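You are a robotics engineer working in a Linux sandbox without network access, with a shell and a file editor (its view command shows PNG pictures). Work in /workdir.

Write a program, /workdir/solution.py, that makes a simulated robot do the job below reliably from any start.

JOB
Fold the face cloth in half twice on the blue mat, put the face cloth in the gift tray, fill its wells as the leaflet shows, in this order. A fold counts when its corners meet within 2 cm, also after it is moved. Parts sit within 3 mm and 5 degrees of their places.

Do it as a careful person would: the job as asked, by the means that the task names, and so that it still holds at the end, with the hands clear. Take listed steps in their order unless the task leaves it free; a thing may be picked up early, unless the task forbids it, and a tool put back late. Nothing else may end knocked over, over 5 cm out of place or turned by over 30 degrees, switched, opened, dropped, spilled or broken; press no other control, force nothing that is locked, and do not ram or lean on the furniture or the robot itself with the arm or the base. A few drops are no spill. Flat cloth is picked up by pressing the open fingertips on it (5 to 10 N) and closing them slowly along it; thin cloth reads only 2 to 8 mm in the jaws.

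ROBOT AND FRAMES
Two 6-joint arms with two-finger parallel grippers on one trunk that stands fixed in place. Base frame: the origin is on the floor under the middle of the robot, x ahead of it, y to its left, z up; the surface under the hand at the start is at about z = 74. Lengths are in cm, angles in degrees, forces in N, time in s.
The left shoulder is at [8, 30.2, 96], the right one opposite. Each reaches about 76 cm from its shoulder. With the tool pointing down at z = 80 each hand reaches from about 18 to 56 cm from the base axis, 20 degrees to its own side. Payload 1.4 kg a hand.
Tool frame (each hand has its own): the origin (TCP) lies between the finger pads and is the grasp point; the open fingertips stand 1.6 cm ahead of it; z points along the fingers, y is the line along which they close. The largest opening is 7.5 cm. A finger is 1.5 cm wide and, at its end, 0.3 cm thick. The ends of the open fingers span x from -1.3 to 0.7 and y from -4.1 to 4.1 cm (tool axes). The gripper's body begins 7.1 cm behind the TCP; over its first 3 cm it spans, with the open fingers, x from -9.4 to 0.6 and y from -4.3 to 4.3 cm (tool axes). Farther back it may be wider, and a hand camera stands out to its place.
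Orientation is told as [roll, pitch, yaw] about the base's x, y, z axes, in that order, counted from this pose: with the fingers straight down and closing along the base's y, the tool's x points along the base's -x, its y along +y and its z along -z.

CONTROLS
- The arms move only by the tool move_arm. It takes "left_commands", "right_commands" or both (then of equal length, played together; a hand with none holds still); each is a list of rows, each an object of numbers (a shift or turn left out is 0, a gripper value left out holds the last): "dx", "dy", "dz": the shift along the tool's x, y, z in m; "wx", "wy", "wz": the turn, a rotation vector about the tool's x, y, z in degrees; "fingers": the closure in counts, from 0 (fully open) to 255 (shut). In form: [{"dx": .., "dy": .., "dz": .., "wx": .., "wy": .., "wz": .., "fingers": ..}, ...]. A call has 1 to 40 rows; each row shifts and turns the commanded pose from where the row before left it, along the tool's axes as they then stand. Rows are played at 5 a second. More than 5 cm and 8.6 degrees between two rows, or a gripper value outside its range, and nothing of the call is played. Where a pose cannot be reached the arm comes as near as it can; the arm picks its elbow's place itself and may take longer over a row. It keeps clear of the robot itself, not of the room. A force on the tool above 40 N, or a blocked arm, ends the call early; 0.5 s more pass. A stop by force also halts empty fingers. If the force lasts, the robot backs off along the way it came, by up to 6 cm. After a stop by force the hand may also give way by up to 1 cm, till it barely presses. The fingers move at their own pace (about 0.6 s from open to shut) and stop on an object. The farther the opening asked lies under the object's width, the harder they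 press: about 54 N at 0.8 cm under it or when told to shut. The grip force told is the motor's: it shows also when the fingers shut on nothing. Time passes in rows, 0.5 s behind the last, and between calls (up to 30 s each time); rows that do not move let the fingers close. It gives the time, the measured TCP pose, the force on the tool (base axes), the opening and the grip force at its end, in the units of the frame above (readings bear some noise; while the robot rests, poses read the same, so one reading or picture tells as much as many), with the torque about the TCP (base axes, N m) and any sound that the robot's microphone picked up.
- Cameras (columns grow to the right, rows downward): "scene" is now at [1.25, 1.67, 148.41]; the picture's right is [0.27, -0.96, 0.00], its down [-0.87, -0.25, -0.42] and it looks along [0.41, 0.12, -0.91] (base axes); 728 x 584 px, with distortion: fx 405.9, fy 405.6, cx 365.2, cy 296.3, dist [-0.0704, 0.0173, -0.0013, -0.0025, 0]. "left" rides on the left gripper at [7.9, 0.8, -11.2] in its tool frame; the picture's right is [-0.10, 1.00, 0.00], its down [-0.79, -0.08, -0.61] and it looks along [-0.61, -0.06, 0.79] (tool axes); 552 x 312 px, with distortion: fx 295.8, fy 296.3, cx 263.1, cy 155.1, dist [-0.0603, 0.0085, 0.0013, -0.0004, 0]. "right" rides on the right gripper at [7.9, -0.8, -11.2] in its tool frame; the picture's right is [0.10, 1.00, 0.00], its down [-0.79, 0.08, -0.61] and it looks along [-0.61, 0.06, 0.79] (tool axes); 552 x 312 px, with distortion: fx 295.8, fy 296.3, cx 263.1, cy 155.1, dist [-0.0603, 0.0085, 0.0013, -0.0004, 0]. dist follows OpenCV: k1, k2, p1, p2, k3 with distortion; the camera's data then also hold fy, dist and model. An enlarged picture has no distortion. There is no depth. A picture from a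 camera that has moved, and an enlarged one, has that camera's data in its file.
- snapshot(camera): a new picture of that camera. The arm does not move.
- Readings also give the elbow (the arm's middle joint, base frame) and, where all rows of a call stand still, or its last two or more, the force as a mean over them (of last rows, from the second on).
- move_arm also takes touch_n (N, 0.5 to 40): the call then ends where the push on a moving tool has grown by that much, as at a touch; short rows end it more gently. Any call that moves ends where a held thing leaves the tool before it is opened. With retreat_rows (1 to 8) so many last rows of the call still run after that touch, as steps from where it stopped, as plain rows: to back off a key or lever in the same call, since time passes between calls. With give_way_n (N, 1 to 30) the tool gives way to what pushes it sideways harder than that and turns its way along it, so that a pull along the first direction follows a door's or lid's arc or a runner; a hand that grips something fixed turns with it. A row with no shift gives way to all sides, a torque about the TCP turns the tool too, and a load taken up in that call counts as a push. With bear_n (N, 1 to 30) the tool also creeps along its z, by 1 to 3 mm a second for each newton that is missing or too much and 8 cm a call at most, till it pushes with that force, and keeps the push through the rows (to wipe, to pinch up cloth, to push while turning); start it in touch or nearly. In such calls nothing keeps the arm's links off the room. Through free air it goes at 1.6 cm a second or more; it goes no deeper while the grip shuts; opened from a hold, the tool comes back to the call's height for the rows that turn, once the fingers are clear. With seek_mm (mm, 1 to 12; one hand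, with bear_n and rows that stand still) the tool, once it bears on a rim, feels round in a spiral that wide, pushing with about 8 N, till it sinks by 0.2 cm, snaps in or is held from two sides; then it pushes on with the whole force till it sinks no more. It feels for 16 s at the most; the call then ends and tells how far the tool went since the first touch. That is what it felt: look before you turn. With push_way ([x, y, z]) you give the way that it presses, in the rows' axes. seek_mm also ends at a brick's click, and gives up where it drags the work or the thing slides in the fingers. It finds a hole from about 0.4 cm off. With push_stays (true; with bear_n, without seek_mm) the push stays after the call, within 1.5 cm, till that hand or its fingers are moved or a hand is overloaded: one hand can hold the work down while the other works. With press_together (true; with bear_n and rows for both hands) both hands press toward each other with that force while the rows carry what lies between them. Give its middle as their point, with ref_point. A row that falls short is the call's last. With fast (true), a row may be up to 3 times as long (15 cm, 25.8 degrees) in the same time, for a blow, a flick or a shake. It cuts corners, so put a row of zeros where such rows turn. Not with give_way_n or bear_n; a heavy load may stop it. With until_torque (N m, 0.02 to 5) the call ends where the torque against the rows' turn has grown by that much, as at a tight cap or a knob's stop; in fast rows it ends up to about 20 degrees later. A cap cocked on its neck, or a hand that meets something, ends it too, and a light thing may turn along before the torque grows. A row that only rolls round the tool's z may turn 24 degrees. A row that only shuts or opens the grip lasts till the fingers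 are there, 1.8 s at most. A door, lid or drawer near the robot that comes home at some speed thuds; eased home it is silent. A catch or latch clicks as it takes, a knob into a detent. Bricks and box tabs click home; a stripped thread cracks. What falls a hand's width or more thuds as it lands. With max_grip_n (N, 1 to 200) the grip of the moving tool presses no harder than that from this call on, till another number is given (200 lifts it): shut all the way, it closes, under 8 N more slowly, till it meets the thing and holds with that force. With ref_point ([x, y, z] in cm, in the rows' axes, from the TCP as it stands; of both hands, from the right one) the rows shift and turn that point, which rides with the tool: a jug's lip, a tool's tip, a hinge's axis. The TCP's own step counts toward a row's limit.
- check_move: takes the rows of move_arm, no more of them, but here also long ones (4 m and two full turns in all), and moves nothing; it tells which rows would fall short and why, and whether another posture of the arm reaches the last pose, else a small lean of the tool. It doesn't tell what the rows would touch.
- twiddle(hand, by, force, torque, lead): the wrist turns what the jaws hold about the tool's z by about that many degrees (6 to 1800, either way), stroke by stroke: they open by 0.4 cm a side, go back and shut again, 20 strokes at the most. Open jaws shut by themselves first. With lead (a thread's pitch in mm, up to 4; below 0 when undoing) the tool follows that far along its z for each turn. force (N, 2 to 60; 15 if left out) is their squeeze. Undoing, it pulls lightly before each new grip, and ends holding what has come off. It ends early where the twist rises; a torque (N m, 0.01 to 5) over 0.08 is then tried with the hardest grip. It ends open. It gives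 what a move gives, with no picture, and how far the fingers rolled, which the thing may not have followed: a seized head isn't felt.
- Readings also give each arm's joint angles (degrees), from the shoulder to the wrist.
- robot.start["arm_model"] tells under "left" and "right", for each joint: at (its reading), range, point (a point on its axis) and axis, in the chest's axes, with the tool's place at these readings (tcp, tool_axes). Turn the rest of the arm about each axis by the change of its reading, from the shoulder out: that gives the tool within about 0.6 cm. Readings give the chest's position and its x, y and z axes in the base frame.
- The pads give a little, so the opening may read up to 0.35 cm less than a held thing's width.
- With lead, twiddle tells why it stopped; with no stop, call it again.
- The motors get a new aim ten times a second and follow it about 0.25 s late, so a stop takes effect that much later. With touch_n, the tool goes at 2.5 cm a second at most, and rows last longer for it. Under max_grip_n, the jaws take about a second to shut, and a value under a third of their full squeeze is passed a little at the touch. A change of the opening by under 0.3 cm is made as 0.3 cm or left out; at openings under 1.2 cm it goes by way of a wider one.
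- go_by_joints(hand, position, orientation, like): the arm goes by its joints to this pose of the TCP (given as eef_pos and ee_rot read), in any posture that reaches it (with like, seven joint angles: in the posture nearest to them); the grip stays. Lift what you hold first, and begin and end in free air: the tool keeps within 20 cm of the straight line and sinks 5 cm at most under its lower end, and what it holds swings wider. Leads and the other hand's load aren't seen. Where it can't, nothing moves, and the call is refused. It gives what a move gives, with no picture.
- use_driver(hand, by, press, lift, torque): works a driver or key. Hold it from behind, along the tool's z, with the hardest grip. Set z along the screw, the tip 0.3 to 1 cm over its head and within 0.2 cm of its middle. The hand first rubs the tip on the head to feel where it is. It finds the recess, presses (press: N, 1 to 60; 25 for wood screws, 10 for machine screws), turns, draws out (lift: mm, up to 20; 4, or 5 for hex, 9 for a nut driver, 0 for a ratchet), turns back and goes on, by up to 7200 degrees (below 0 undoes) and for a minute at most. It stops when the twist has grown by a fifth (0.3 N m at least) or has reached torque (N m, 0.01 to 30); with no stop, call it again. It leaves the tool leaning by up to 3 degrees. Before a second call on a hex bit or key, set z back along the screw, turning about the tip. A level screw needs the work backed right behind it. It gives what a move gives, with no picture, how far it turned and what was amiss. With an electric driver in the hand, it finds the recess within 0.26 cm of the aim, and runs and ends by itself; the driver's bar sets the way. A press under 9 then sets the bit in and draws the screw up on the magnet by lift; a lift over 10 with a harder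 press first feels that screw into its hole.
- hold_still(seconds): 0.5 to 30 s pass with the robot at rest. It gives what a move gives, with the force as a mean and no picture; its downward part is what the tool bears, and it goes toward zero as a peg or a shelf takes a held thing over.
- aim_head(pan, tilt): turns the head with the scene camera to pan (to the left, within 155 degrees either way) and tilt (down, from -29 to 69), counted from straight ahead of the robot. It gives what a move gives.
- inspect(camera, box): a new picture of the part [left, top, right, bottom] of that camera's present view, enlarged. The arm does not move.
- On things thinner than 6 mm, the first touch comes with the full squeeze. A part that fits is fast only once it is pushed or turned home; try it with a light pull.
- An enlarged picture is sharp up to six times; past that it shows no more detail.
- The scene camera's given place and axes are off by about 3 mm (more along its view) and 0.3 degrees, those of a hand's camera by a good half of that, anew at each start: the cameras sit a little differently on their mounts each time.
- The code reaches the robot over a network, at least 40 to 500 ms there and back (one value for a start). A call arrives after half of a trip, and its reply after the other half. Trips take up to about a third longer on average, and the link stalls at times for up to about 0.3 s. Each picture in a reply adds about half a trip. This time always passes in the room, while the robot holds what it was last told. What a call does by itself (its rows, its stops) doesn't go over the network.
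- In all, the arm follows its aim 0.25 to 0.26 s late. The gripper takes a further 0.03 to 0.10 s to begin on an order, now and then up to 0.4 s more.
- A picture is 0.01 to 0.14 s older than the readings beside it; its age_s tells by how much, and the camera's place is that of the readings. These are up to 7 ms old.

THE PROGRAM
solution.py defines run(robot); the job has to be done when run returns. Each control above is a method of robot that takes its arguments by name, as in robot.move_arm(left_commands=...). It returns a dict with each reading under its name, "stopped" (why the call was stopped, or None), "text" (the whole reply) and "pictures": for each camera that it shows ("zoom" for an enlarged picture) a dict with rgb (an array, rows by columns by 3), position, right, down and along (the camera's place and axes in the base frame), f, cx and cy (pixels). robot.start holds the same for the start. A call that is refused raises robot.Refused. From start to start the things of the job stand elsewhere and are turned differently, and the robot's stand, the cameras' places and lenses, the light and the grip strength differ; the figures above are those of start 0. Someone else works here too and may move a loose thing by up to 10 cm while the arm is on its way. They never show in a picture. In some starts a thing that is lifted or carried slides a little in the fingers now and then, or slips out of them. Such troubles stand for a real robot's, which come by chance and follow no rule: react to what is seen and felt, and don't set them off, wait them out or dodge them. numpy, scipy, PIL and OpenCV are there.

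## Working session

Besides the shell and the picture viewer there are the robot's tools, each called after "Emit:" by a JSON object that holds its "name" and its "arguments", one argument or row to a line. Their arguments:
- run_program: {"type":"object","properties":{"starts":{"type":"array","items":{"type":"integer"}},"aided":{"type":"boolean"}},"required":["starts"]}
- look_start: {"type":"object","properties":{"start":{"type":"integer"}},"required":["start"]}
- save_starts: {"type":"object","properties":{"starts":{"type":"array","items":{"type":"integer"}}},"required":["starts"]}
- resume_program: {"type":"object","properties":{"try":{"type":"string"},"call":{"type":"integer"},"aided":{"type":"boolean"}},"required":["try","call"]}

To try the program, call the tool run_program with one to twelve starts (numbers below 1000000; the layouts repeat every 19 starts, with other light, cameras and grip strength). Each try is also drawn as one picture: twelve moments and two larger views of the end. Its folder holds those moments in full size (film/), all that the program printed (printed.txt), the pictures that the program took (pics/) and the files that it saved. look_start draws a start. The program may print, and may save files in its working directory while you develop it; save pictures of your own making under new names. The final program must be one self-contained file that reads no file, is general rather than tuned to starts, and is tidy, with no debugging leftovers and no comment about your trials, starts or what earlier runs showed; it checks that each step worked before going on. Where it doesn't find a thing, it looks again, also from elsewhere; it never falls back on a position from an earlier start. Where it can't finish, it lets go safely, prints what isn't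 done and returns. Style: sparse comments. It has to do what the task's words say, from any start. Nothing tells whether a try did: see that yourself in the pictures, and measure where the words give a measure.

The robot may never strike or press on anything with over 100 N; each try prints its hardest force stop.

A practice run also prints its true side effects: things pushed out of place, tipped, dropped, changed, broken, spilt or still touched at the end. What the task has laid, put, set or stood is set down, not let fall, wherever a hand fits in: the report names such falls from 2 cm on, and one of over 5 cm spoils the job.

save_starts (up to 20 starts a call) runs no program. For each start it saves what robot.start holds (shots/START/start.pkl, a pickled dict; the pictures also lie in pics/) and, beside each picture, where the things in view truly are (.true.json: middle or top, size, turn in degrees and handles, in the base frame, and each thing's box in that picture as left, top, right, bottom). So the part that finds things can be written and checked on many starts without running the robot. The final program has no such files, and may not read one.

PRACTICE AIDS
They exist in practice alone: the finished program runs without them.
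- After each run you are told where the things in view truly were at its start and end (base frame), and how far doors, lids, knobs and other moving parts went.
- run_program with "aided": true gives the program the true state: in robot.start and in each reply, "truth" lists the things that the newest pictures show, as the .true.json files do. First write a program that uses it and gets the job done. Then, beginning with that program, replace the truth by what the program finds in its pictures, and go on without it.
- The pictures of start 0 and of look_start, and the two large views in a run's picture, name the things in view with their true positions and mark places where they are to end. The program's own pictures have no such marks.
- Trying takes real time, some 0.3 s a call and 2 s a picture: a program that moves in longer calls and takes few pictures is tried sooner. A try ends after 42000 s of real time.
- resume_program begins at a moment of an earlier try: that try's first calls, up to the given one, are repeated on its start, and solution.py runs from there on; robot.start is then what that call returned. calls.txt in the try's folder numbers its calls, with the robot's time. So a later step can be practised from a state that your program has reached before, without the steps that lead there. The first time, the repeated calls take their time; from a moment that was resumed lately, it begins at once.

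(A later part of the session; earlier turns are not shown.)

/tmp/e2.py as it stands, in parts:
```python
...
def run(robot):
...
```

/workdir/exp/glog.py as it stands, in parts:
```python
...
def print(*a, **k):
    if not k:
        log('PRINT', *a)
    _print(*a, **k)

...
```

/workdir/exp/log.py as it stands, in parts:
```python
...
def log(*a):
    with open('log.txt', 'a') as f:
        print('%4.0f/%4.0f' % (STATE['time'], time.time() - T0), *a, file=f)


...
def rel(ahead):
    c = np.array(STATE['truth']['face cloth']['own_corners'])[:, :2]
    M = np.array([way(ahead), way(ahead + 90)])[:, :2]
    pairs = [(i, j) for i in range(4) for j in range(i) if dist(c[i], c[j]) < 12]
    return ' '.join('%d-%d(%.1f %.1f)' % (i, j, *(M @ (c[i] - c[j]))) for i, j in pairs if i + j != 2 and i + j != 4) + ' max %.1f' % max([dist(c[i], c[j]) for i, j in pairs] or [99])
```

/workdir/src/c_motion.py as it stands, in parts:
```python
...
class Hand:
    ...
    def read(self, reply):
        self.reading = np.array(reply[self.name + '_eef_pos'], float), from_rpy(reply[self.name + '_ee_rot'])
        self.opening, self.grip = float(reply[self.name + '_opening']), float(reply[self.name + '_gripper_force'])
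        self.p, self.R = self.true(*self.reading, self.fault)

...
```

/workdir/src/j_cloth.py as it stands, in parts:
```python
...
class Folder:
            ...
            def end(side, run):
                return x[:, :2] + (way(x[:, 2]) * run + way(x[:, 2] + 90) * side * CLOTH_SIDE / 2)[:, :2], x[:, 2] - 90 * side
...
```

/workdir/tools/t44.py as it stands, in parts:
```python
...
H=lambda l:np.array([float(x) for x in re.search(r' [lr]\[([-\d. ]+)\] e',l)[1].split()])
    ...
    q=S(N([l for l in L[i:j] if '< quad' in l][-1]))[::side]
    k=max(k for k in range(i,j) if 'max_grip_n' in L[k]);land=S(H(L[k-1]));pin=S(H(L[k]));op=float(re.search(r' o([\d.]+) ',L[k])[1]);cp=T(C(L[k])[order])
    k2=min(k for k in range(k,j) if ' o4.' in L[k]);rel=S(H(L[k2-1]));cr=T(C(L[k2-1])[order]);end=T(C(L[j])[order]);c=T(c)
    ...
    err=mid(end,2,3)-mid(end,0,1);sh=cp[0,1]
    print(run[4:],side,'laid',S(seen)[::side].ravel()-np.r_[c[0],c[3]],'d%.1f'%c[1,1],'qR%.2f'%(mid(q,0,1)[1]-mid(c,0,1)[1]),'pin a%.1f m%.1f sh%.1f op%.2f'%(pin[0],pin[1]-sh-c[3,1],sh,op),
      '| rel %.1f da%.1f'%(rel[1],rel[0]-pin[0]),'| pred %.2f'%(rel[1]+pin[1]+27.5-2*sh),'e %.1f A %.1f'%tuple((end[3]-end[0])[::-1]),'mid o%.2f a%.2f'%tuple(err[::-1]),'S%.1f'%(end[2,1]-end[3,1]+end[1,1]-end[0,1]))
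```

```bash
cd /workdir; python3 - <<'E'
s=open('tools/t44.py').read()
s=s[:s.index("    print(run[4:]")]+'''    ax=(q[0]+q[1]-q[2]-q[3]);ax/=np.linalg.norm(ax);k0=k-1
    print(run[4:],side,'d%.1f'%c[1,1],'land a%.1f z%.1f m%.1f'%(land[0],H(L[k-1])[2]-74,land[1]+2.18-c[3,1]),'closed +%.1f sh%.1f op%.2f'%(pin[1]-land[1]-2.18,sh,op),
      '| da%.1f quad tilt %.1f'%(rel[0]-land[0],-27*ax[0]),'A %.1f mid a%.2f'%((end[3]-end[0])[0],err[0]),'| pred %.2f %.2f'%(rel[1]+land[1]+2.18+27.5-sh,rel[1]+pin[1]+27.5-2*sh),'e %.1f'%(end[3]-end[0])[1],'mid o%.2f'%err[1])
'''
open('tools/t44.py','w').write(s.replace("k=max(k for k in range(i,j) if 'max_grip_n' in L[k])","k=max(k for k in range(i,j) if 'bear_n' in L[k])"))
E
python3 tools/t44.py $(ls runs | grep -E '^02[78]'); grep -n "==\|##" data/r027_63/log.txt | cut -c1-60
```

```text
start69 1 d1.0 land a2.8 z1.8 m3.9 closed +-0.6 sh-0.2 op0.43 | da1.1 quad tilt -0.9 A -4.7 mid a-1.99 | pred 1.98 1.60 e -15.6 mid o-7.12
start70 1 d1.1 land a2.3 z1.4 m3.8 closed +-0.4 sh-0.4 op0.84 | da1.5 quad tilt -1.4 A 2.3 mid a1.55 | pred 1.52 1.52 e 0.5 mid o0.70
start71 1 d0.9 land a3.2 z1.6 m3.7 closed +-0.2 sh0.1 op0.78 | da1.3 quad tilt -0.6 A 1.2 mid a0.65 | pred 1.08 0.83 e -0.2 mid o0.03
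start73 1 d0.6 land a2.9 z1.8 m3.9 closed +-0.2 sh0.0 op0.90 | da0.4 quad tilt -0.2 A 0.1 mid a-0.12 | pred 0.95 0.77 e -0.7 mid o-0.27
start74 1 d1.0 land a2.9 z2.3 m4.0 closed +-0.6 sh-0.4 op0.69 | da0.7 quad tilt -0.4 A 0.4 mid a0.05 | pred 1.46 1.28 e 2.5 mid o2.45
start75 1 d0.6 land a2.9 z1.4 m3.7 closed +-0.3 sh-0.2 op0.78 | da1.2 quad tilt -1.1 A 1.3 mid a0.98 | pred 1.06 0.91 e -0.2 mid o0.43
start76 1 d1.3 land a2.7 z1.7 m3.8 closed +-0.8 sh-0.6 op1.06 | da1.0 quad tilt -1.0 A 1.5 mid a0.85 | pred 1.82 1.63 e 1.5 mid o1.60
start77 1 d0.8 land a2.8 z1.6 m3.7 closed +-0.3 sh-0.1 op1.02 | da1.0 quad tilt -0.4 A 1.2 mid a1.00 | pred 1.18 1.00 e -0.3 mid o0.35
start78 1 d1.1 land a3.4 z1.6 m3.8 closed +-0.3 sh0.0 op0.75 | da0.7 quad tilt -0.8 A 0.4 mid a-0.19 | pred 1.20 0.85 e 0.1 mid o0.33
start79 1 d1.3 land a2.4 z1.2 m3.6 closed +-0.3 sh0.0 op0.78 | da1.1 quad tilt -0.9 A 2.1 mid a1.57 | pred 1.57 1.28 e 0.9 mid o0.87
21:  55/ 185 == ready (3, array([ 0.2,  0.2,  0.2,  2.7, -1.
71: 135/ 822 == fold_once [[32.2,25.9,74.3],[26.6,-0.9,74.4]
76: 135/ 836 ## fold2 0 3 left 1 0 [1.1]
101: 167/1117 ## released [[26.4,-2.4,75.8],[26.6,-0.8,74.3]
111: 184/1207 ## knocked [[26.3,-0.9,75.8],[26.6,0.6,74.3],[
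114: 184/1212 ## transfer open 1 right -1 0 1.8
134: 217/1579 ## after open 1 [[26.2,-1.9,75.5],[27.5,-1.1,7
137: 217/1585 ## transfer near 1 left -1 0 1.8
155: 257/1981 ## after near 1 [[24.7,-0.3,75.2],[26.6,0.2,74
158: 257/1986 ## transfer open 1 left -1 0 1.469363643662378
176: 294/2387 ## after open 1 [[24.0,-0.2,75.0],[26.7,-0.3,7
179: 294/2392 ## transfer corner 1 left -1 0 1.3591414161410
198: 333/2778 ## after corner 1 [[23.0,0.6,74.5],[26.0,5.2,7
201: 333/2790 == end tin [43.2 27.7 75.4] t0 y-120.0 fizzer 
```

```bash
cd /workdir; for r in 028_start{69,70,71,73,74,75,76,77,78,79} 027_start6{3,4,5,6,7,8}; do echo $r $(grep -A9 "> pinch" runs/$r/log.txt | grep "bear_n" | sed -E 's/.* ([0-9]+)r .*bear_n +([lr])\[[-0-9. ]* ([0-9.]+) *\] e.*Fz(-?[0-9]+) o([0-9.]+).*/\2:\3,F\4,o\5/' | awk 'NR%3!=1' | head -8); done
```

```text
028_start69 r:76.6,F10,o4.10 r:76.7,F8,o0.43 l:75.5,F9,o4.06 l:75.4,F10,o0.39 l:75.8,F11,o4.41 l:75.8,F12,o0.43
028_start70 r:76.2,F10,o4.09 r:76.2,F8,o0.49 l:75.6,F10,o4.12 l:75.6,F8,o0.39 l:75.4,F11,o4.36 l:75.6,F11,o0.84 l:76.1,F10,o6.98 l:76.1,F8,o2.05
028_start71 r:76.3,F10,o4.10 r:76.3,F8,o0.46 l:75.5,F9,o4.10 l:75.4,F10,o0.39 l:75.6,F10,o4.37 l:75.7,F12,o0.78 l:76.,F11,o6.95 l:76.2,F11,o1.17
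028_start73 r:76.,F9,o4.09 r:76.,F10,o0.38 l:75.8,F8,o4.09 l:75.8,F9,o0.34 l:75.8,F13,o4.41 l:76.,F12,o0.90 l:76.3,F11,o6.99 l:76.4,F12,o1.30
028_start74 r:76.4,F9,o4.10 r:76.4,F10,o0.37 l:76.1,F10,o4.10 l:76.1,F9,o0.38 l:76.3,F11,o4.37 l:76.3,F13,o0.69 l:76.6,F8,o7.04 l:76.6,F7,o2.46
028_start75 r:76.,F7,o4.10 r:76.,F10,o0.35 l:75.4,F10,o4.10 l:75.5,F9,o0.47 l:75.4,F10,o4.45 l:75.6,F11,o0.78 l:76.1,F11,o6.94 l:76.2,F11,o1.25
028_start76 r:76.,F8,o4.08 r:76.,F10,o0.46 l:75.5,F9,o4.10 l:75.5,F8,o0.40 l:75.7,F11,o4.35 l:75.7,F12,o1.06 l:76.2,F6,o6.99 l:76.2,F13,o1.41
028_start77 r:76.,F8,o4.10 r:76.,F9,o0.51 l:75.6,F8,o4.10 l:75.6,F10,o0.38 l:75.6,F10,o4.45 l:75.8,F11,o1.02 l:76.1,F7,o7.01 l:76.1,F7,o2.24
028_start78 r:76.,F8,o4.08 r:76.1,F9,o0.42 l:75.5,F9,o4.13 l:75.4,F7,o0.39 l:75.6,F12,o4.37 l:75.8,F10,o0.75 l:75.9,F8,o6.99 l:76.,F11,o1.30
028_start79 r:76.4,F9,o4.09 r:76.4,F10,o0.37 l:75.4,F10,o4.09 l:75.4,F11,o0.40 l:75.2,F12,o4.37 l:75.4,F11,o0.78 l:75.9,F8,o7.04 l:76.1,F8,o2.23
027_start63 r:76.,F8,o4.10 r:76.,F8,o0.46 l:75.7,F8,o4.10 l:75.7,F9,o0.38 l:75.7,F10,o5.16 l:75.9,F14,o0.77 r:76.2,F11,o7.03 r:76.5,F12,o0.94
027_start64 r:75.8,F9,o4.10 r:75.8,F10,o0.54 l:75.5,F10,o4.10 l:75.5,F10,o0.54 l:75.6,F11,o4.42 l:75.7,F13,o0.90 l:76.1,F11,o7.01 l:76.2,F12,o1.31
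027_start65 r:76.2,F8,o4.08 r:76.2,F9,o0.47 l:75.4,F9,o4.11 l:75.4,F9,o0.52 l:75.4,F14,o5.23 l:75.6,F11,o0.75 l:75.9,F11,o6.97 l:76.1,F12,o0.73
027_start66 r:76.1,F9,o4.09 r:76.2,F9,o0.36 l:75.6,F8,o4.09 l:75.7,F9,o0.42 l:75.7,F12,o4.41 l:75.8,F12,o0.73 l:76.4,F11,o6.99 l:76.3,F11,o1.39
027_start67 r:76.4,F8,o4.09 r:76.4,F9,o0.35 l:75.5,F8,o4.10 l:75.5,F10,o0.41 l:75.5,F11,o5.19 l:75.7,F12,o0.78
027_start68 r:76.3,F9,o4.10 r:76.3,F9,o0.36 l:75.5,F9,o4.10 l:75.5,F9,o0.40 l:75.6,F11,o4.36 l:75.7,F11,o1.01 l:76.,F11,o7.02 l:76.,F14,o1.40
```

```bash
cd /workdir; for r in 74 73 69 70; do sed -n 3,11p data/r028_$r/log.txt | cut -c11-120 | grep -v "33r\|Board"; grep "== ready" data/r028_$r/log.txt | cut -c11-130; done; sed -n '/^def place_camera/,/^$/p' src/d_wood.py; for r in 57 58 59 60 61 62; do grep "pick d" data/r026_$r/log.txt | cut -c15-42 | tr '\n' ';' | cut -c1-400; echo; done
```

```text
    wood Tray [ 33.5  -5.1 -13.1] 0.91
   39r  l[40.6 -1.  84.9] e[2 2 0] Fz0 o7.50 
    tray x[6.1 0.4 0.9 1.2 0.5 0.8] sd[2.8 2.3 1.3 1.2 1.  0.7]
   12r  l[37.  -2.4 84.4] e[ 1  0 -1] Fz1 o7.50 
    tray x[-0.4  0.2 -0.  -0.  -0.1  0. ] sd[1.8 1.1 0.9 0.5 0.7 0.5]
   12r  l[33.3 -8.9 83.2] e[-2  1 -1] Fz-2 o7.50 
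    tray x[ 0.1  0.2  0.1  0.   0.  -0.1] sd[1.7 0.8 1.1 0.3 0.8 0.4]
   34r  l[-1.1 62.1 98.4] e[-2 -1 -6] Fz1 o7.50 
== ready (3, array([ 0.5,  0.3,  0. ,  4.3, -3.2,  0.6])) (3, array([ 0.2,  0.3, -0. ,  1.5,  1.7, -1. ])) tin 1.26 fizz
    wood Tray [ 33.6 -14.8   4.1] 0.94
   42r  l[41.  -8.3 85.3] e[3 2 4] Fz-0 o7.50 
    tray x[ 2.5  2.1  1.4  1.   1.2 -0.6] sd[1.9 4.2 1.  1.8 0.6 0.6]
   12r  l[36.  -8.4 83. ] e[ 2  1 -3] Fz-0 o7.50 
    tray x[ 0.6  0.5  0.1 -0.1 -0.3  0.3] sd[1.1 1.  0.8 0.4 0.4 0.6]
   12r  l[ 36.1 -11.9  85. ] e[-1  0  1] Fz1 o7.50 
    tray x[ 0.7  0.1  0.1  0.1 -0.3  0.2] sd[2.4 1.7 1.2 0.5 1.1 0.8]
   35r  l[-1.1 62.  98.2] e[-2 -3 -8] Fz1 o7.50 
== ready (3, array([ 0.5,  0.3,  0.2,  3.3,  0.2, -1.2])) (3, array([ 0.9, -0.3,  0.1, -2.9,  2.8, -3.8])) tin 1.23 fizz
    wood Tray [42.9  0.7  4.9] 1.00
   39r  l[48.6  7.  85. ] e[1 3 1] Fz2 o7.49 
    tray x[ 3.7  1.8 -2.4  1.4 -0.6 -0. ] sd[2.1 4.8 0.9 1.9 0.7 0.9]
   12r  l[43.8  5.3 83.1] e[ 0 -1 -2] Fz0 o7.49 
    tray x[ 0.2  0.  -0.1  0.1  0.   0. ] sd[1.6 0.9 1.  0.4 0.6 0.6]
   12r  l[45.1  0.9 84.9] e[0 1 0] Fz-1 o7.49 
    tray x[-0.   0.1 -0.2 -0.1  0.1  0. ] sd[1.8 1.2 1.  0.4 0.9 0.4]
   29r  l[-0.9 62.1 98.7] e[-1 -2 -3] Fz-2 o7.49 
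== ready (3, array([ 0. ,  0.5,  0.1,  1.7, -1.2,  3. ])) (3, array([-0.8,  0.2,  0.2,  1.9, -1.6, -2.7])) tin 1.25 fizz
    wood Tray [ 35.2 -19.3  -1.4] 0.94
   45r  l[ 38.4 -13.2  84.5] e[ 6  5 -3] Fz-0 o7.50 
    tray x[ 1.4 -0.1 -2.3 -0.1  0.1 -0.2] sd[2.6 3.3 0.9 1.3 0.8 1.1]
   12r  l[ 31.9 -10.   86.3] e[2 1 1] Fz-0 o7.50 
    tray x[-0.2 -0.4 -0.1  0.  -0.2 -0.1] sd[0.8 0.9 0.8 0.6 0.3 0.4]
   12r  l[ 31.9 -17.   85.1] e[0 0 2] Fz2 o7.50 
    tray x[-0.  -0.2 -0.   0.1  0.1  0.1] sd[2.3 1.4 1.1 0.7 1.1 0.7]
   37r  l[-0.8 62.1 98.9] e[ 1 -2 -1] Fz1 o7.50 
== ready (3, array([ 0.1,  0.1,  0.2,  0.1, -0.1,  2.5])) (3, array([-0.4,  0.2,  0. ,  2.2, -2. ,  2.7])) tin 1.16 fizz
def place_camera(view, thing, hidden, prior):
    """The turn and shift, of about that size, that lay a camera's picture on the thing's edges, with their covariance."""
    p, n, which = thing.edges(thing.local(view.pos))
    keep = view.holds(thing.world(p), -30)
    p, n, which = thing.world(p[keep]), n[keep] @ turn(UP, thing.pose[2]).T, which[keep]
    if len(p) < 30:
        return None
    rough, prior = prior[0] > 1, np.repeat(prior, 3)
    steps = np.linspace(-1.3, 1.3, 13) if rough else np.linspace(-2, 2, 9)
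    tries = np.roll(np.pad(grid(steps, steps, steps), ((0, 0), (0, 3))), 0 if rough else 3, 1) * prior
    px = view.project((p - view.pos - tries[:, None, 3:]) @ from_rotvec(tries[:, :3]) + view.pos)
    soft, sharp, normal = thing.tones(view, 2.0), thing.tones(view, 0.8), edge_normals(view, p, n)[1]
    gain = dot(sample(soft, px - 4 * normal) - sample(soft, px + 4 * normal), which).clip(-0.12, 0.12)
    x = tries[(gain * (sample(hidden, px) == 0)).sum(1).argmax()]
    for reach in (12, 8) * rough + (6, 4, 3, 2):
        hit, normal, ok, seen = edge_hits(view.shifted(x), sharp, p, n, which, reach, hidden)
        x, covariance, off = robust_fit(lambda x: dot(view.shifted(x).project(p[ok]) - hit[ok], normal[ok]), x, prior, reach / 4)
    agree = (abs(off) < 1.2).sum()
    return (x, covariance) if agree > max(0.55 * seen.sum(), 60 if rough else 25) else None

pick d[-5 -1 -1] r[2 1 3] s1;pick d[ 2  1 -1] r[-2  0  2];pick d[-4  5  0] r[ 0 -1 -1];pick d[0 1 0] r[0 0 0] s1.32;pick d[-4  3  1] r[ 0 -2 -1];pick d[0 0 1] r[-1  5  1] s1;pick d[-4  4 -3] r[-3 -1 -3];pick d[ 1  1 -1] r[1 1 1] s0;pick d[-2  5  0] r[1 0 1] s1;pick d[ 1 -2  0] r[ 1 -1  0];pick d[0 7 0] r[0 1 0] s1.26;pick d[-2  0  1] r[ 1 -2  0];pick d[-6  5  0] r[ 0  1 -1];pick d[-1  0  0] r[0 0 

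pick d[-2  3 -1] r[-1  2 -4];pick d[1 0 0] r[ 0  1 -1] s0;pick d[0 1 0] r[-1 -1 -1] s1;pick d[1 0 0] r[ 0  0 -1] s0;pick d[0 1 0] r[-1 -1 -1] s1;pick d[1 0 0] r[-1  0  0] s0;pick d[-5  6 -2] r[ 0 -2  3];pick d[ 0  1 -1] r[1 0 1] s1;pick d[-6  6  0] r[ 0  0 -1];pick d[ 0 -1  0] r[-1  2  1];pick d[-1  6  0] r[1 1 0] s1;pick d[-1  0  1] r[ 1 -2  0];pick d[-4  5  0] r[0 1 1] s1;pick d[-1  0  0] r[ 0  

pick d[-3  0  0] r[ 1 -1  0];pick d[0 1 0] r[ 0 -1  1] s1;pick d[-5  0  0] r[ 0 -1 -1];pick d[-1  0  0] r[ 0 -1  0];pick d[-10  -2  -1] r[1 0 0];pick d[ 7  3 -3] r[ 2 -3  2];pick d[-6  0 -2] r[1 1 2] s0;pick d[ 7  2 -3] r[ 2 -3  0];pick d[-13  -3  -2] r[ 0 -7 ;pick d[ 9  4 -2] r[ 2 -1  2];pick d[-7 -1 -2] r[2 1 1] s0;pick d[ 6  2 -3] r[ 1 -2  1];pick d[-6  0 -2] r[2 2 2] s0;pick d[ 5  1 -2] r[ 3 -

pick d[ 1  6 -1] r[-1 -4  2];pick d[0 0 0] r[ 1 -1  3] s0;pick d[0 4 0] r[ 0 -3 -2] s1;pick d[ 1 -1  0] r[ 0 -2 -1];pick d[-3  8  0] r[ 1  1 -3];pick d[1 3 0] r[ 0 -1  1] s1;pick d[ 2 -1  0] r[ 1 -2  3];pick d[-2  4  1] r[-1 -1 -3];pick d[-2  0  1] r[ 0 -1  2];pick d[-2  5 -1] r[-1 -1  1];pick d[ 1  1 -1] r[ 0 -1  1];pick d[-4  7  0] r[-1  0  0];pick d[-1  1  0] r[0 0 0] s1;pick d[0 4 0] r[0 1 1] 

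pick d[-7  0 -1] r[0 0 0] s1;pick d[ 0  1 -1] r[ 0 -1  3];pick d[-11   5   0] r[-1 -2 ;pick d[-1  1  0] r[0 0 1] s1;pick d[1 4 1] r[-1 -2 -2] s1;pick d[ 0 -1  1] r[ 0 -1  1];pick d[-7  5 -2] r[-5 -2 -4];pick d[ 0  1 -1] r[2 0 3] s1;pick d[-10   6   0] r[-2  1 ;pick d[-1  1  0] r[1 2 0] s1;pick d[ 7 10  0] r[ 0  0 -1];pick d[-3 -1  0] r[1 2 5] s0;pick d[12 10  0] r[ 1  0 -2];pick d[ 8 10  0] r[ 1  

pick d[-3  2  0] r[1 0 3] s1;pick d[-1 -2 -1] r[1 0 2] s1;pick d[-2  3  0] r[ 1  0 -1];pick d[0 0 0] r[1 0 2] s1.03;pick d[ 2 -5  0] r[-1  0  0];pick d[1 5 0] r[ 0 -1  0] s1;pick d[-1  1  0] r[ 0 -1  0];pick d[-1  2 -1] r[-1 -1  0];pick d[0 1 0] r[-1  0 -1] s1;pick d[-2  2  0] r[0 3 1] s1;pick d[-1 -1  0] r[ 1 -1  1];pick d[2 3 0] r[-1 -1  1] s1;pick d[-1  0  0] r[0 0 0] s1;
```

```bash
cd /workdir; cat > tools/t46.py <<'E'
"""fold 1 from the lay on: a of the bottom corners (right,left) and lead of the top ones"""
import sys,re,ast,numpy as np
C=lambda l:(lambda m:np.array(ast.literal_eval(m.group(0))) if m else None)(re.search(r'\[\[[-\d.,\[\]]+\]\]',l))
for run in sys.argv[1:]:
    L=open(f'/workdir/runs/{run}/log.txt').read().split('\n')
    try: j=[k for k,l in enumerate(L) if '== fold_once' in l][0]
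    except IndexError: continue
    i=max(k for k in range(j) if '> laid_corners' in L[k]);c0=C(L[i-1]);e=(c0[0]-c0[1])[:2];e/=np.linalg.norm(e);a=np.array([e[1],-e[0]])
    ks=[k for k in range(i,j) if C(L[k]) is not None and '<' not in L[k]];ko=min(k for k in ks if re.search(r' o[23]\.\d\d ',L[k]))
    f=lambda k:(lambda c:'%4.1f%5.1f (%4.1f%5.1f)'%(*((c-c0)[[1,0],:2]@a),*((c[[2,3]]-c[[1,0]])[:,:2]@a)))(C(L[k]))
    leads=[re.search(r'\[.*\]|$',l)[0] for l in L[i:j] if '< corner_leads' in l]
    print(run[4:],' |'.join(f(k) for k in (ks[0],ko-2,ko-1,ko,j)),leads[-1:] ,len(leads))
E
python3 tools/t46.py $(ls runs | grep -E '^02[678]')
```

```text
Traceback (most recent call last):
  File "/workdir/tools/t46.py", line 12, in <module>
    print(run[4:],' |'.join(f(k) for k in (ks[0],ko-2,ko-1,ko,j)),leads[-1:] ,len(leads))
                  ~~~~~~~~~^^^^^^^^^^^^^^^^^^^^^^^^^^^^^^^^^^^^^^
  File "/workdir/tools/t46.py", line 12, in <genexpr>
    print(run[4:],' |'.join(f(k) for k in (ks[0],ko-2,ko-1,ko,j)),leads[-1:] ,len(leads))
                            ~^^^
  File "/workdir/tools/t46.py", line 10, in <lambda>
    f=lambda k:(lambda c:'%4.1f%5.1f (%4.1f%5.1f)'%(*((c-c0)[[1,0],:2]@a),*((c[[2,3]]-c[[1,0]])[:,:2]@a)))(C(L[k]))
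               ~~~~~~~~~~~~~~~~~~~~~~~~~~~~~~~~~~~~~~~~~~~~~~~~~~~~~~~~~~~~~~~~~~~~~~~~~~~~~~~~~~~~~~~~~~~^^^^^^^^^
  File "/workdir/tools/t46.py", line 10, in <lambda>
    f=lambda k:(lambda c:'%4.1f%5.1f (%4.1f%5.1f)'%(*((c-c0)[[1,0],:2]@a),*((c[[2,3]]-c[[1,0]])[:,:2]@a)))(C(L[k]))
                                                       ~^~~
TypeError: unsupported operand type(s) for -: 'NoneType' and 'float'
```

```bash
cd /workdir; sed -i 's/for k in (ks\[0\],ko-2,ko-1,ko,j)/for k in (ks[0],ks[ks.index(ko)-2],ko-1,ko,j)/' tools/t46.py; python3 tools/t46.py $(ls runs | grep -E '^02[678]')
```

```text
start57  0.0  0.0 ( 4.0  2.9) | 0.0  0.0 ( 3.0  3.0) | 0.0 -0.1 ( 2.9  2.5) |-0.4  0.0 ( 1.3 -0.2) |-0.4  0.0 ( 0.9 -1.4) ['[ 0.8 -0.9]'] 2
start58  0.0  0.0 ( 3.8  2.7) | 0.0  0.0 ( 3.7  2.3) | 0.0  0.0 ( 3.3  2.1) |-0.4  0.0 ( 1.6 -0.2) |-0.4  0.0 ( 1.0 -1.0) ['[ 0.9 -0.7]'] 2
start59  0.1 -0.2 ( 2.0  4.1) | 0.1 -0.2 ( 1.8  4.0) | 0.0 -0.2 ( 1.7  3.7) |-0.6 -0.2 ( 0.2  2.4) |-0.6 -0.2 (-0.4  0.9) ['[-0.5  0.8]'] 2
start60  0.0  0.0 ( 4.6  3.0) | 0.0  0.0 ( 4.3  3.7) | 0.0  0.1 ( 4.0  3.1) | 0.0  0.0 ( 1.1 -0.0) | 0.0  0.0 ( 0.6 -1.5) ['[ 1.  -1.4]'] 2
start61  0.0 -0.1 ( 3.8  2.5) | 0.0 -0.1 ( 3.7  2.7) | 0.0 -0.1 ( 3.3  2.4) |-0.5 -0.1 ( 1.8  0.3) |-0.5 -0.1 ( 1.2 -1.0) ['[ 0.9 -0.6]'] 1
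start62  0.0 -0.1 ( 3.4  2.1) | 0.0 -0.1 ( 3.6  2.3) | 0.2 -0.1 ( 3.3  1.8) |-0.2  0.0 ( 1.4  0.0) |-0.2  0.0 ( 0.5 -1.1) ['[ 0.4 -0.8]'] 2
start63  0.1 -0.2 ( 3.8  3.8) | 0.1 -0.4 ( 3.8  3.7) | 0.1 -0.4 ( 3.4  3.3) | 0.1 -0.4 ( 1.1  1.0) | 0.1 -0.4 ( 0.6 -0.3) ['[ 0.8 -0.5]'] 2
start64  0.0 -0.1 ( 3.6  2.5) | 0.0 -0.2 ( 3.6  2.1) | 0.1 -0.2 ( 3.2  1.8) | 0.1 -0.2 ( 1.3 -0.2) | 0.1 -0.2 ( 0.4 -0.9) ['[ 0.7 -0.6]'] 2
start65  0.0 -0.3 ( 4.0  2.9) | 0.0 -0.3 ( 3.8  2.6) | 0.0 -0.3 ( 3.4  2.3) |-0.3 -0.3 ( 1.2  0.5) |-0.3 -0.3 ( 0.6 -0.6) ['[ 0.9 -0.8]'] 2
start66  0.0 -0.1 ( 2.5  4.9) | 0.0 -0.1 ( 2.5  4.6) | 0.0 -0.2 ( 2.2  4.3) |-0.3 -0.3 ( 0.3  1.6) |-0.5 -0.3 (-0.7  0.9) ['[-0.7  1. ]'] 2
start67  0.0  0.0 ( 3.5  2.8) | 0.0  0.0 ( 2.9  2.7) | 0.0  0.0 ( 2.8  2.3) |-0.6  0.0 ( 1.9  0.4) |-0.8  0.0 ( 1.2 -0.8) ['[ 0.9 -0.7]'] 2
start68  0.0 -0.1 ( 3.4  2.8) | 0.0 -0.4 ( 3.4  2.6) | 0.1 -0.5 ( 2.9  2.4) |-0.1 -0.6 ( 3.1  0.6) |-0.2 -0.7 ( 1.2 -0.7) ['[ 0.7 -0.4]'] 2
start69 -0.3  0.0 ( 3.7  3.2) |-1.0  0.0 ( 3.4  3.3) |-1.2  0.0 ( 3.3  2.9) |-1.8  0.0 ( 2.3  0.0) |-2.2  0.1 ( 1.4 -0.8) ['[ 1.1 -0.9]'] 2
start70  0.0  0.0 ( 4.1  1.9) | 0.0  0.0 ( 3.9  2.7) | 0.0  0.0 ( 3.6  2.3) |-0.2  0.0 ( 1.2  0.1) |-0.2  0.0 ( 0.6 -1.5) ['[ 0.6 -1.3]'] 2
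start71  0.0 -0.5 ( 3.7  2.2) | 0.0 -0.5 ( 2.9  2.6) | 0.0 -0.5 ( 2.8  2.3) |-0.6 -0.4 ( 1.7  0.5) |-0.8 -0.4 ( 1.1 -0.6) ['[ 0.7 -1. ]'] 2
start73  0.0 -0.2 ( 3.3  3.5) | 0.0 -0.3 ( 3.3  3.3) | 0.1 -0.5 ( 2.9  3.0) | 0.1 -0.5 ( 1.2 -0.1) | 0.1 -0.5 ( 0.2 -0.8) ['[ 0.3 -0.5]'] 2
start74  0.0  0.0 ( 3.4  3.5) |-0.2 -0.1 ( 2.6  2.6) |-0.3 -0.1 ( 2.5  2.4) |-0.8  0.0 ( 1.0 -0.3) |-0.9  0.0 ( 0.5 -0.8) ['[ 0.3 -0.5]'] 2
start75  0.0 -0.2 ( 3.4  2.0) | 0.0 -0.2 ( 2.8  1.8) | 0.0 -0.2 ( 2.5  1.4) |-0.1 -0.2 ( 0.5 -0.1) |-0.1 -0.2 (-0.0 -1.1) ['[ 0.8 -0.7]'] 2
start76  0.0  0.0 ( 3.9  3.1) | 0.0  0.0 ( 3.1  3.5) |-0.1  0.0 ( 2.8  3.1) |-0.5  0.0 ( 1.2  0.4) |-0.5  0.0 ( 0.8 -1.2) ['[ 0.9 -0.9]'] 2
start77  0.0 -0.4 ( 3.3  2.3) | 0.1 -0.4 ( 2.6  2.6) | 0.1 -0.5 ( 2.3  2.2) | 0.1 -0.5 ( 0.6  0.3) | 0.1 -0.5 ( 0.0 -0.9) ['[ 0.5 -0.9]'] 2
start78  0.0 -0.1 ( 3.2  2.2) | 0.0 -0.1 ( 2.8  2.6) |-0.2 -0.1 ( 2.7  2.2) |-0.6 -0.1 ( 1.1  0.5) |-0.7 -0.1 ( 0.6 -1.0) ['[ 0.8 -0.9]'] 2
start79  0.0 -0.3 ( 3.2  2.1) |-0.1 -0.3 ( 2.2  3.1) |-0.2 -0.3 ( 1.9  2.6) |-0.3 -0.3 ( 0.6  0.4) |-0.4 -0.3 ( 0.3 -1.3) ['[ 1.1 -1.5]'] 2
start80  0.0 -0.6 ( 0.7  2.1) |-0.1 -0.8 ( 0.4  0.8) |-0.1 -0.9 ( 0.1  0.4) |-0.6 -0.9 (-1.3 -0.2) |-1.0 -1.0 (-1.6 -0.4) ['[ 0.4 -0.5]'] 2
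```

```bash
cd /workdir; sed -n 1,205p src/d_wood.py; cat tools/ed.py
```

```text
MAT_Z = 74.0
WOOD, LIGHT = np.eye(2)


def rectangle(half, centre=(0, 0)):
    return np.array([[-1, -1], [1, -1], [1, 1], [-1, 1]]) * np.array(half, float) + centre


def circle(radius, centre=(0, 0), n=24):
    a = np.linspace(0, 2 * np.pi, n, endpoint=False)
    return np.c_[np.cos(a), np.sin(a)] * radius + centre


def along(polygon, gap=0.6):
    """Points on an anticlockwise polygon's sides, with the outward normals."""
    points, normals = [], []
    for a, b in zip(polygon, np.roll(polygon, -1, 0)):
        n = max(1, int(dist(a, b) / gap))
        points.append(a + (b - a) * ((np.arange(n) + 0.5) / n)[:, None])
        normals.append(np.tile(unit([b[1] - a[1], a[0] - b[0]]), (n, 1)))
    return np.vstack(points), np.vstack(normals)


def outside_by(polygon, points):
    """How far points lie outside an anticlockwise convex polygon; below zero within."""
    sides = np.roll(polygon, -1, 0) - polygon
    sides = sides / np.maximum(np.linalg.norm(sides, axis=1), 1e-9)[:, None]
    d = np.asarray(points, float)[..., None, :2] - polygon
    return (d[..., 0] * sides[:, 1] - d[..., 1] * sides[:, 0]).max(-1)


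def sample(image, px):
    px = np.asarray(px, np.float32)
    flat = px.reshape(-1, px.shape[-2], 2)
    out = cv2.remap(image, flat[..., 0], flat[..., 1], cv2.INTER_LINEAR, borderMode=cv2.BORDER_REPLICATE)
    return out.reshape(px.shape[:-1] + image.shape[2:])


class Wooden:
    """A wooden thing on the mat, known by the edges where its wood ends."""

    def __init__(self, pose):
        self.pose = np.array(pose, float)

    def world(self, points, pose=None):
        x, y, yaw = self.pose if pose is None else pose
        return np.asarray(points, float) @ turn(UP, yaw).T + [x, y, MAT_Z]

    def local(self, points):
        return (np.asarray(points, float) - [*self.pose[:2], MAT_Z]) @ turn(UP, self.pose[2])

    def footprint(self):
        return self.world(np.c_[self.OUTLINE, np.zeros(4)])[:, :2]

    def box(self):
        return np.vstack([self.world(np.c_[self.OUTLINE, np.full(4, z)]) for z in (0, self.HEIGHT)])

    def edges(self, eye):
        """The edges seen from eye, in own axes: points, the way in which the tone falls, and which tone that is."""
        p, n = along(self.OUTLINE, self.GAP)
        return at(p, self.HEIGHT), at(n, 0), np.tile(WOOD, (len(p), 1))

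    def tones(self, view, blur):
        """Two pictures: one in which this wood is lighter than what borders on it, and the plain lightness."""
        r, b = view.rgb[..., 0].astype(np.float32), view.rgb[..., 2].astype(np.float32)
        both = cv2.GaussianBlur(np.dstack([r - self.BLUE * b, 0.35 * (r + b)]), (0, 0), blur)
        return both / (cv2.GaussianBlur(r + b, (0, 0), 4 + 2 * blur)[..., None] + 40)


class Board(Wooden):
    OUTLINE, HEIGHT, GAP, BLUE = rectangle((9.5, 13.5)), 0.9, 0.4, 0.3


class Tray(Wooden):
    """x points from the cloth's compartment to the wells."""
    OUTLINE, HEIGHT, GAP, BLUE = rectangle((16.5, 10.0)), 2.8, 0.8, 1.0
    FLOOR, FOAM = 0.52, 1.68
    COMPARTMENT = np.array([-6.5, 0.0, FLOOR])
    INLAY = rectangle((6.25, 9.5), (9.75, 0))
    WELLS = {'tin': circle(2.45, (12.72, 0.2)), 'fizzer': circle(2.05, (12.72, -6.11)),
             'bottle': circle(1.75, (12.72, 6.22)), 'brush': rectangle((1.45, 3.75), (6.6, -4.6)),
             'soap': rectangle((1.35, 3.35), (6.6, 4.8))}

    def well(self, name):
        return self.world(at(self.WELLS[name].mean(0), self.FLOOR))

    def solids(self):
        walls = [rectangle((16.5, 0.3), (0, 9.7 * s)) for s in (-1, 1)] + [rectangle((0.3, 10), (u, 0)) for u in (-16.2, 3.2, 16.2)]
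        parts = [at(wall, self.HEIGHT) for wall in walls] + [at(self.INLAY, self.FOAM), at(self.OUTLINE, self.FLOOR)]
        return [self.world(part) for part in parts]

    def edges(self, eye):
        def depth_in(hole, points, z):
            """How far inside the hole the sight lines to these points cross that level."""
            return -outside_by(hole, eye[:2] + (points[:, :2] - eye[:2]) * (z - eye[2]) / (points[:, 2:] - eye[2]))

        def add(p, n, tone, seen):
            found.append((p[seen], at(n, 0)[seen], np.tile(tone, (seen.sum(), 1))))
        found = [super().edges(eye)]
        p, n, _ = found[0]
        add(at(p, 0), n, WOOD, dot(eye - p, n) > 0.2 * eye[2])
        p, n = along(self.INLAY)
        brim = at(p, self.HEIGHT)
        depth = depth_in(self.INLAY, brim, self.FOAM)
        add(brim, -n, WOOD, depth > 0.03)
        add(brim, -n, LIGHT, depth < -0.12)
        for well in self.WELLS.values():
            p, n = along(well, 0.35)
            floor, rim = at(p, self.FLOOR), at(p, self.FOAM)
            clear, depth = depth_in(self.INLAY, rim, self.HEIGHT) > 0.15, depth_in(well, rim, self.FLOOR)
            add(floor, n, WOOD, (depth_in(well, floor, self.FOAM) > 0.03) & (depth_in(self.INLAY, floor, self.HEIGHT) > 0.15))
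            add(rim, n, WOOD, clear & (depth > 0.03))
            add(rim, -n, LIGHT, clear & (depth < -0.2))
        return [np.vstack(part) for part in zip(*found)]


def edge_normals(view, points, outward):
    px = view.project(points)
    t = view.project(points + 0.01 * np.cross(UP, outward)) - px
    n = np.c_[-t[:, 1], t[:, 0]] / np.maximum(np.linalg.norm(t, axis=1), 1e-9)[:, None]
    return px, n


def edge_hits(view, tones, points, outward, which, reach, hidden=None):
    """Where the edge truly is near each of its points: pixels, normals, which were found, and which are in sight."""
    px, n = edge_normals(view, points, outward)
    s = np.arange(-reach - 1, reach + 1.01, 0.5)
    fall = -np.gradient(dot(sample(tones, px[:, None] + n[:, None] * s[:, None]), which[:, None]), axis=1)
    k = (fall * (1 - 0.3 * (s / s[-1]) ** 2))[:, 1:-1].argmax(1) + 1
    a, b, c = (fall[np.arange(len(k)), k + i] for i in (-1, 0, 1))
    shift = 0.5 * (a - c) / np.minimum(a - 2 * b + c, -1e-9)
    hit = px + n * (s[k] + 0.5 * np.clip(shift, -1, 1))[:, None]
    seen = view.holds(points, 4)
    if hidden is not None:
        seen &= sample(hidden, px[None])[0] == 0
    return hit, n, seen & (b > 0.011) & (abs(shift) < 1), seen


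def robust_fit(misses, x, prior, tolerance):
    """The x, of about the prior's size, with the least misses, outliers aside; its covariance; the misses left."""
    off = misses(x)
    slopes = np.stack([misses(x + step) - off for step in 0.01 * np.eye(len(x))]) / 0.01
    for _ in range(8):
        weighted = slopes / (1 + (off / max(tolerance, 0.7)) ** 2)
        covariance = np.linalg.inv(weighted @ slopes.T + np.diag(prior ** -2.0))
        x = x - covariance @ (weighted @ off + x / prior ** 2)
        off = misses(x)
    return x, covariance, off


def search_wooden(view, kind):
    """The best pose for such a thing anywhere on the table."""
    cell, low = 0.5, np.array([5.0, -55.0])
    x, y = np.meshgrid(low[0] + cell * np.arange(160), low[1] + cell * np.arange(300), indexing='ij')
    model = kind([0, 0, 0])
    plan = sample(model.tones(view, 0.8)[..., 0].copy(), view.project(at(np.dstack([x, y]), MAT_Z + kind.HEIGHT / 2)))
    p, n, _ = model.edges(np.array([0, 0, 1e3]))
    slopes = [np.clip(-4 * np.gradient(cv2.GaussianBlur(plan, (0, 0), 1), axis=a), -0.15, 0.15) for a in (0, 1)]
    found = []
    for yaw in range(-90, 90, 3):
        R = turn(UP, yaw)
        cells = np.round((p @ R.T)[:, :2] / cell).astype(int) + 42
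        score = 0
        for a in (0, 1):
            kernel = np.zeros((85, 85), np.float32)
            np.add.at(kernel, tuple(cells.T), (n @ R.T)[:, a])
            score = score + cv2.filter2D(slopes[a], -1, kernel, borderType=cv2.BORDER_CONSTANT)
        i = np.unravel_index(score.argmax(), score.shape)
        found.append((float(score[i]), x[i], y[i], yaw))
    tries = [kind([px, py, yaw + flip]) for _, px, py, yaw in sorted(found)[-4:] for flip in (0, 180)]
    return max(tries, key=lambda thing: fit_wooden(view, thing, (5, 4, 3, 2)))


def fit_wooden(view, thing, reaches, hidden=None):
    """Moves the thing onto its edges in the picture; gives the share of those in sight that was found."""
    tones, x = thing.tones(view, 0.8), np.r_[thing.pose, 1.0]
    for reach in reaches:
        p, n, which = thing.edges(thing.local(view.pos))
        hit, normal, ok, seen = edge_hits(view, tones, thing.world(p * x[3]), n @ turn(UP, x[2]).T, which, reach, hidden)
        if ok.sum() < 20:
            return 0.0

        def misses(x):
            off = view.project(thing.world(p[ok] * x[3], x[:3])) - hit[ok]
            return np.r_[(off * normal[ok]).sum(1), 300 * (x[3] - 1)]
        x = least_squares(misses, x, loss='soft_l1' if reach > 3 else 'cauchy', max_nfev=30).x
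        thing.pose = x[:3]
    return (abs(misses(x)) < 1.5).sum() / max(seen.sum(), 0.3 * len(p))


def place_camera(view, thing, hidden, prior):
    """The turn and shift, of about that size, that lay a camera's picture on the thing's edges, with their covariance."""
    p, n, which = thing.edges(thing.local(view.pos))
    keep = view.holds(thing.world(p), -30)
    p, n, which = thing.world(p[keep]), n[keep] @ turn(UP, thing.pose[2]).T, which[keep]
    if len(p) < 30:
        return None
    rough, prior = prior[0] > 1, np.repeat(prior, 3)
    steps = np.linspace(-1.3, 1.3, 13) if rough else np.linspace(-2, 2, 9)
    tries = np.roll(np.pad(grid(steps, steps, steps), ((0, 0), (0, 3))), 0 if rough else 3, 1) * prior
    px = view.project((p - view.pos - tries[:, None, 3:]) @ from_rotvec(tries[:, :3]) + view.pos)
    soft, sharp, normal = thing.tones(view, 2.0), thing.tones(view, 0.8), edge_normals(view, p, n)[1]
    gain = dot(sample(soft, px - 4 * normal) - sample(soft, px + 4 * normal), which).clip(-0.12, 0.12)
def sub(f,a,b):
    f='/workdir/'+f;s=open(f).read(); assert s.count(a)==1,(f,a[:60],s.count(a)); open(f,'w').write(s.replace(a,b))
def between(f,a,b,new):
    """replace from a up to (not including) b; b None = end"""
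    f='/workdir/'+f;s=open(f).read(); assert s.count(a)==1,(f,a,s.count(a)); i=s.index(a);j=s.index(b,i+1) if b else len(s); open(f,'w').write(s[:i]+new+s[j:])
```

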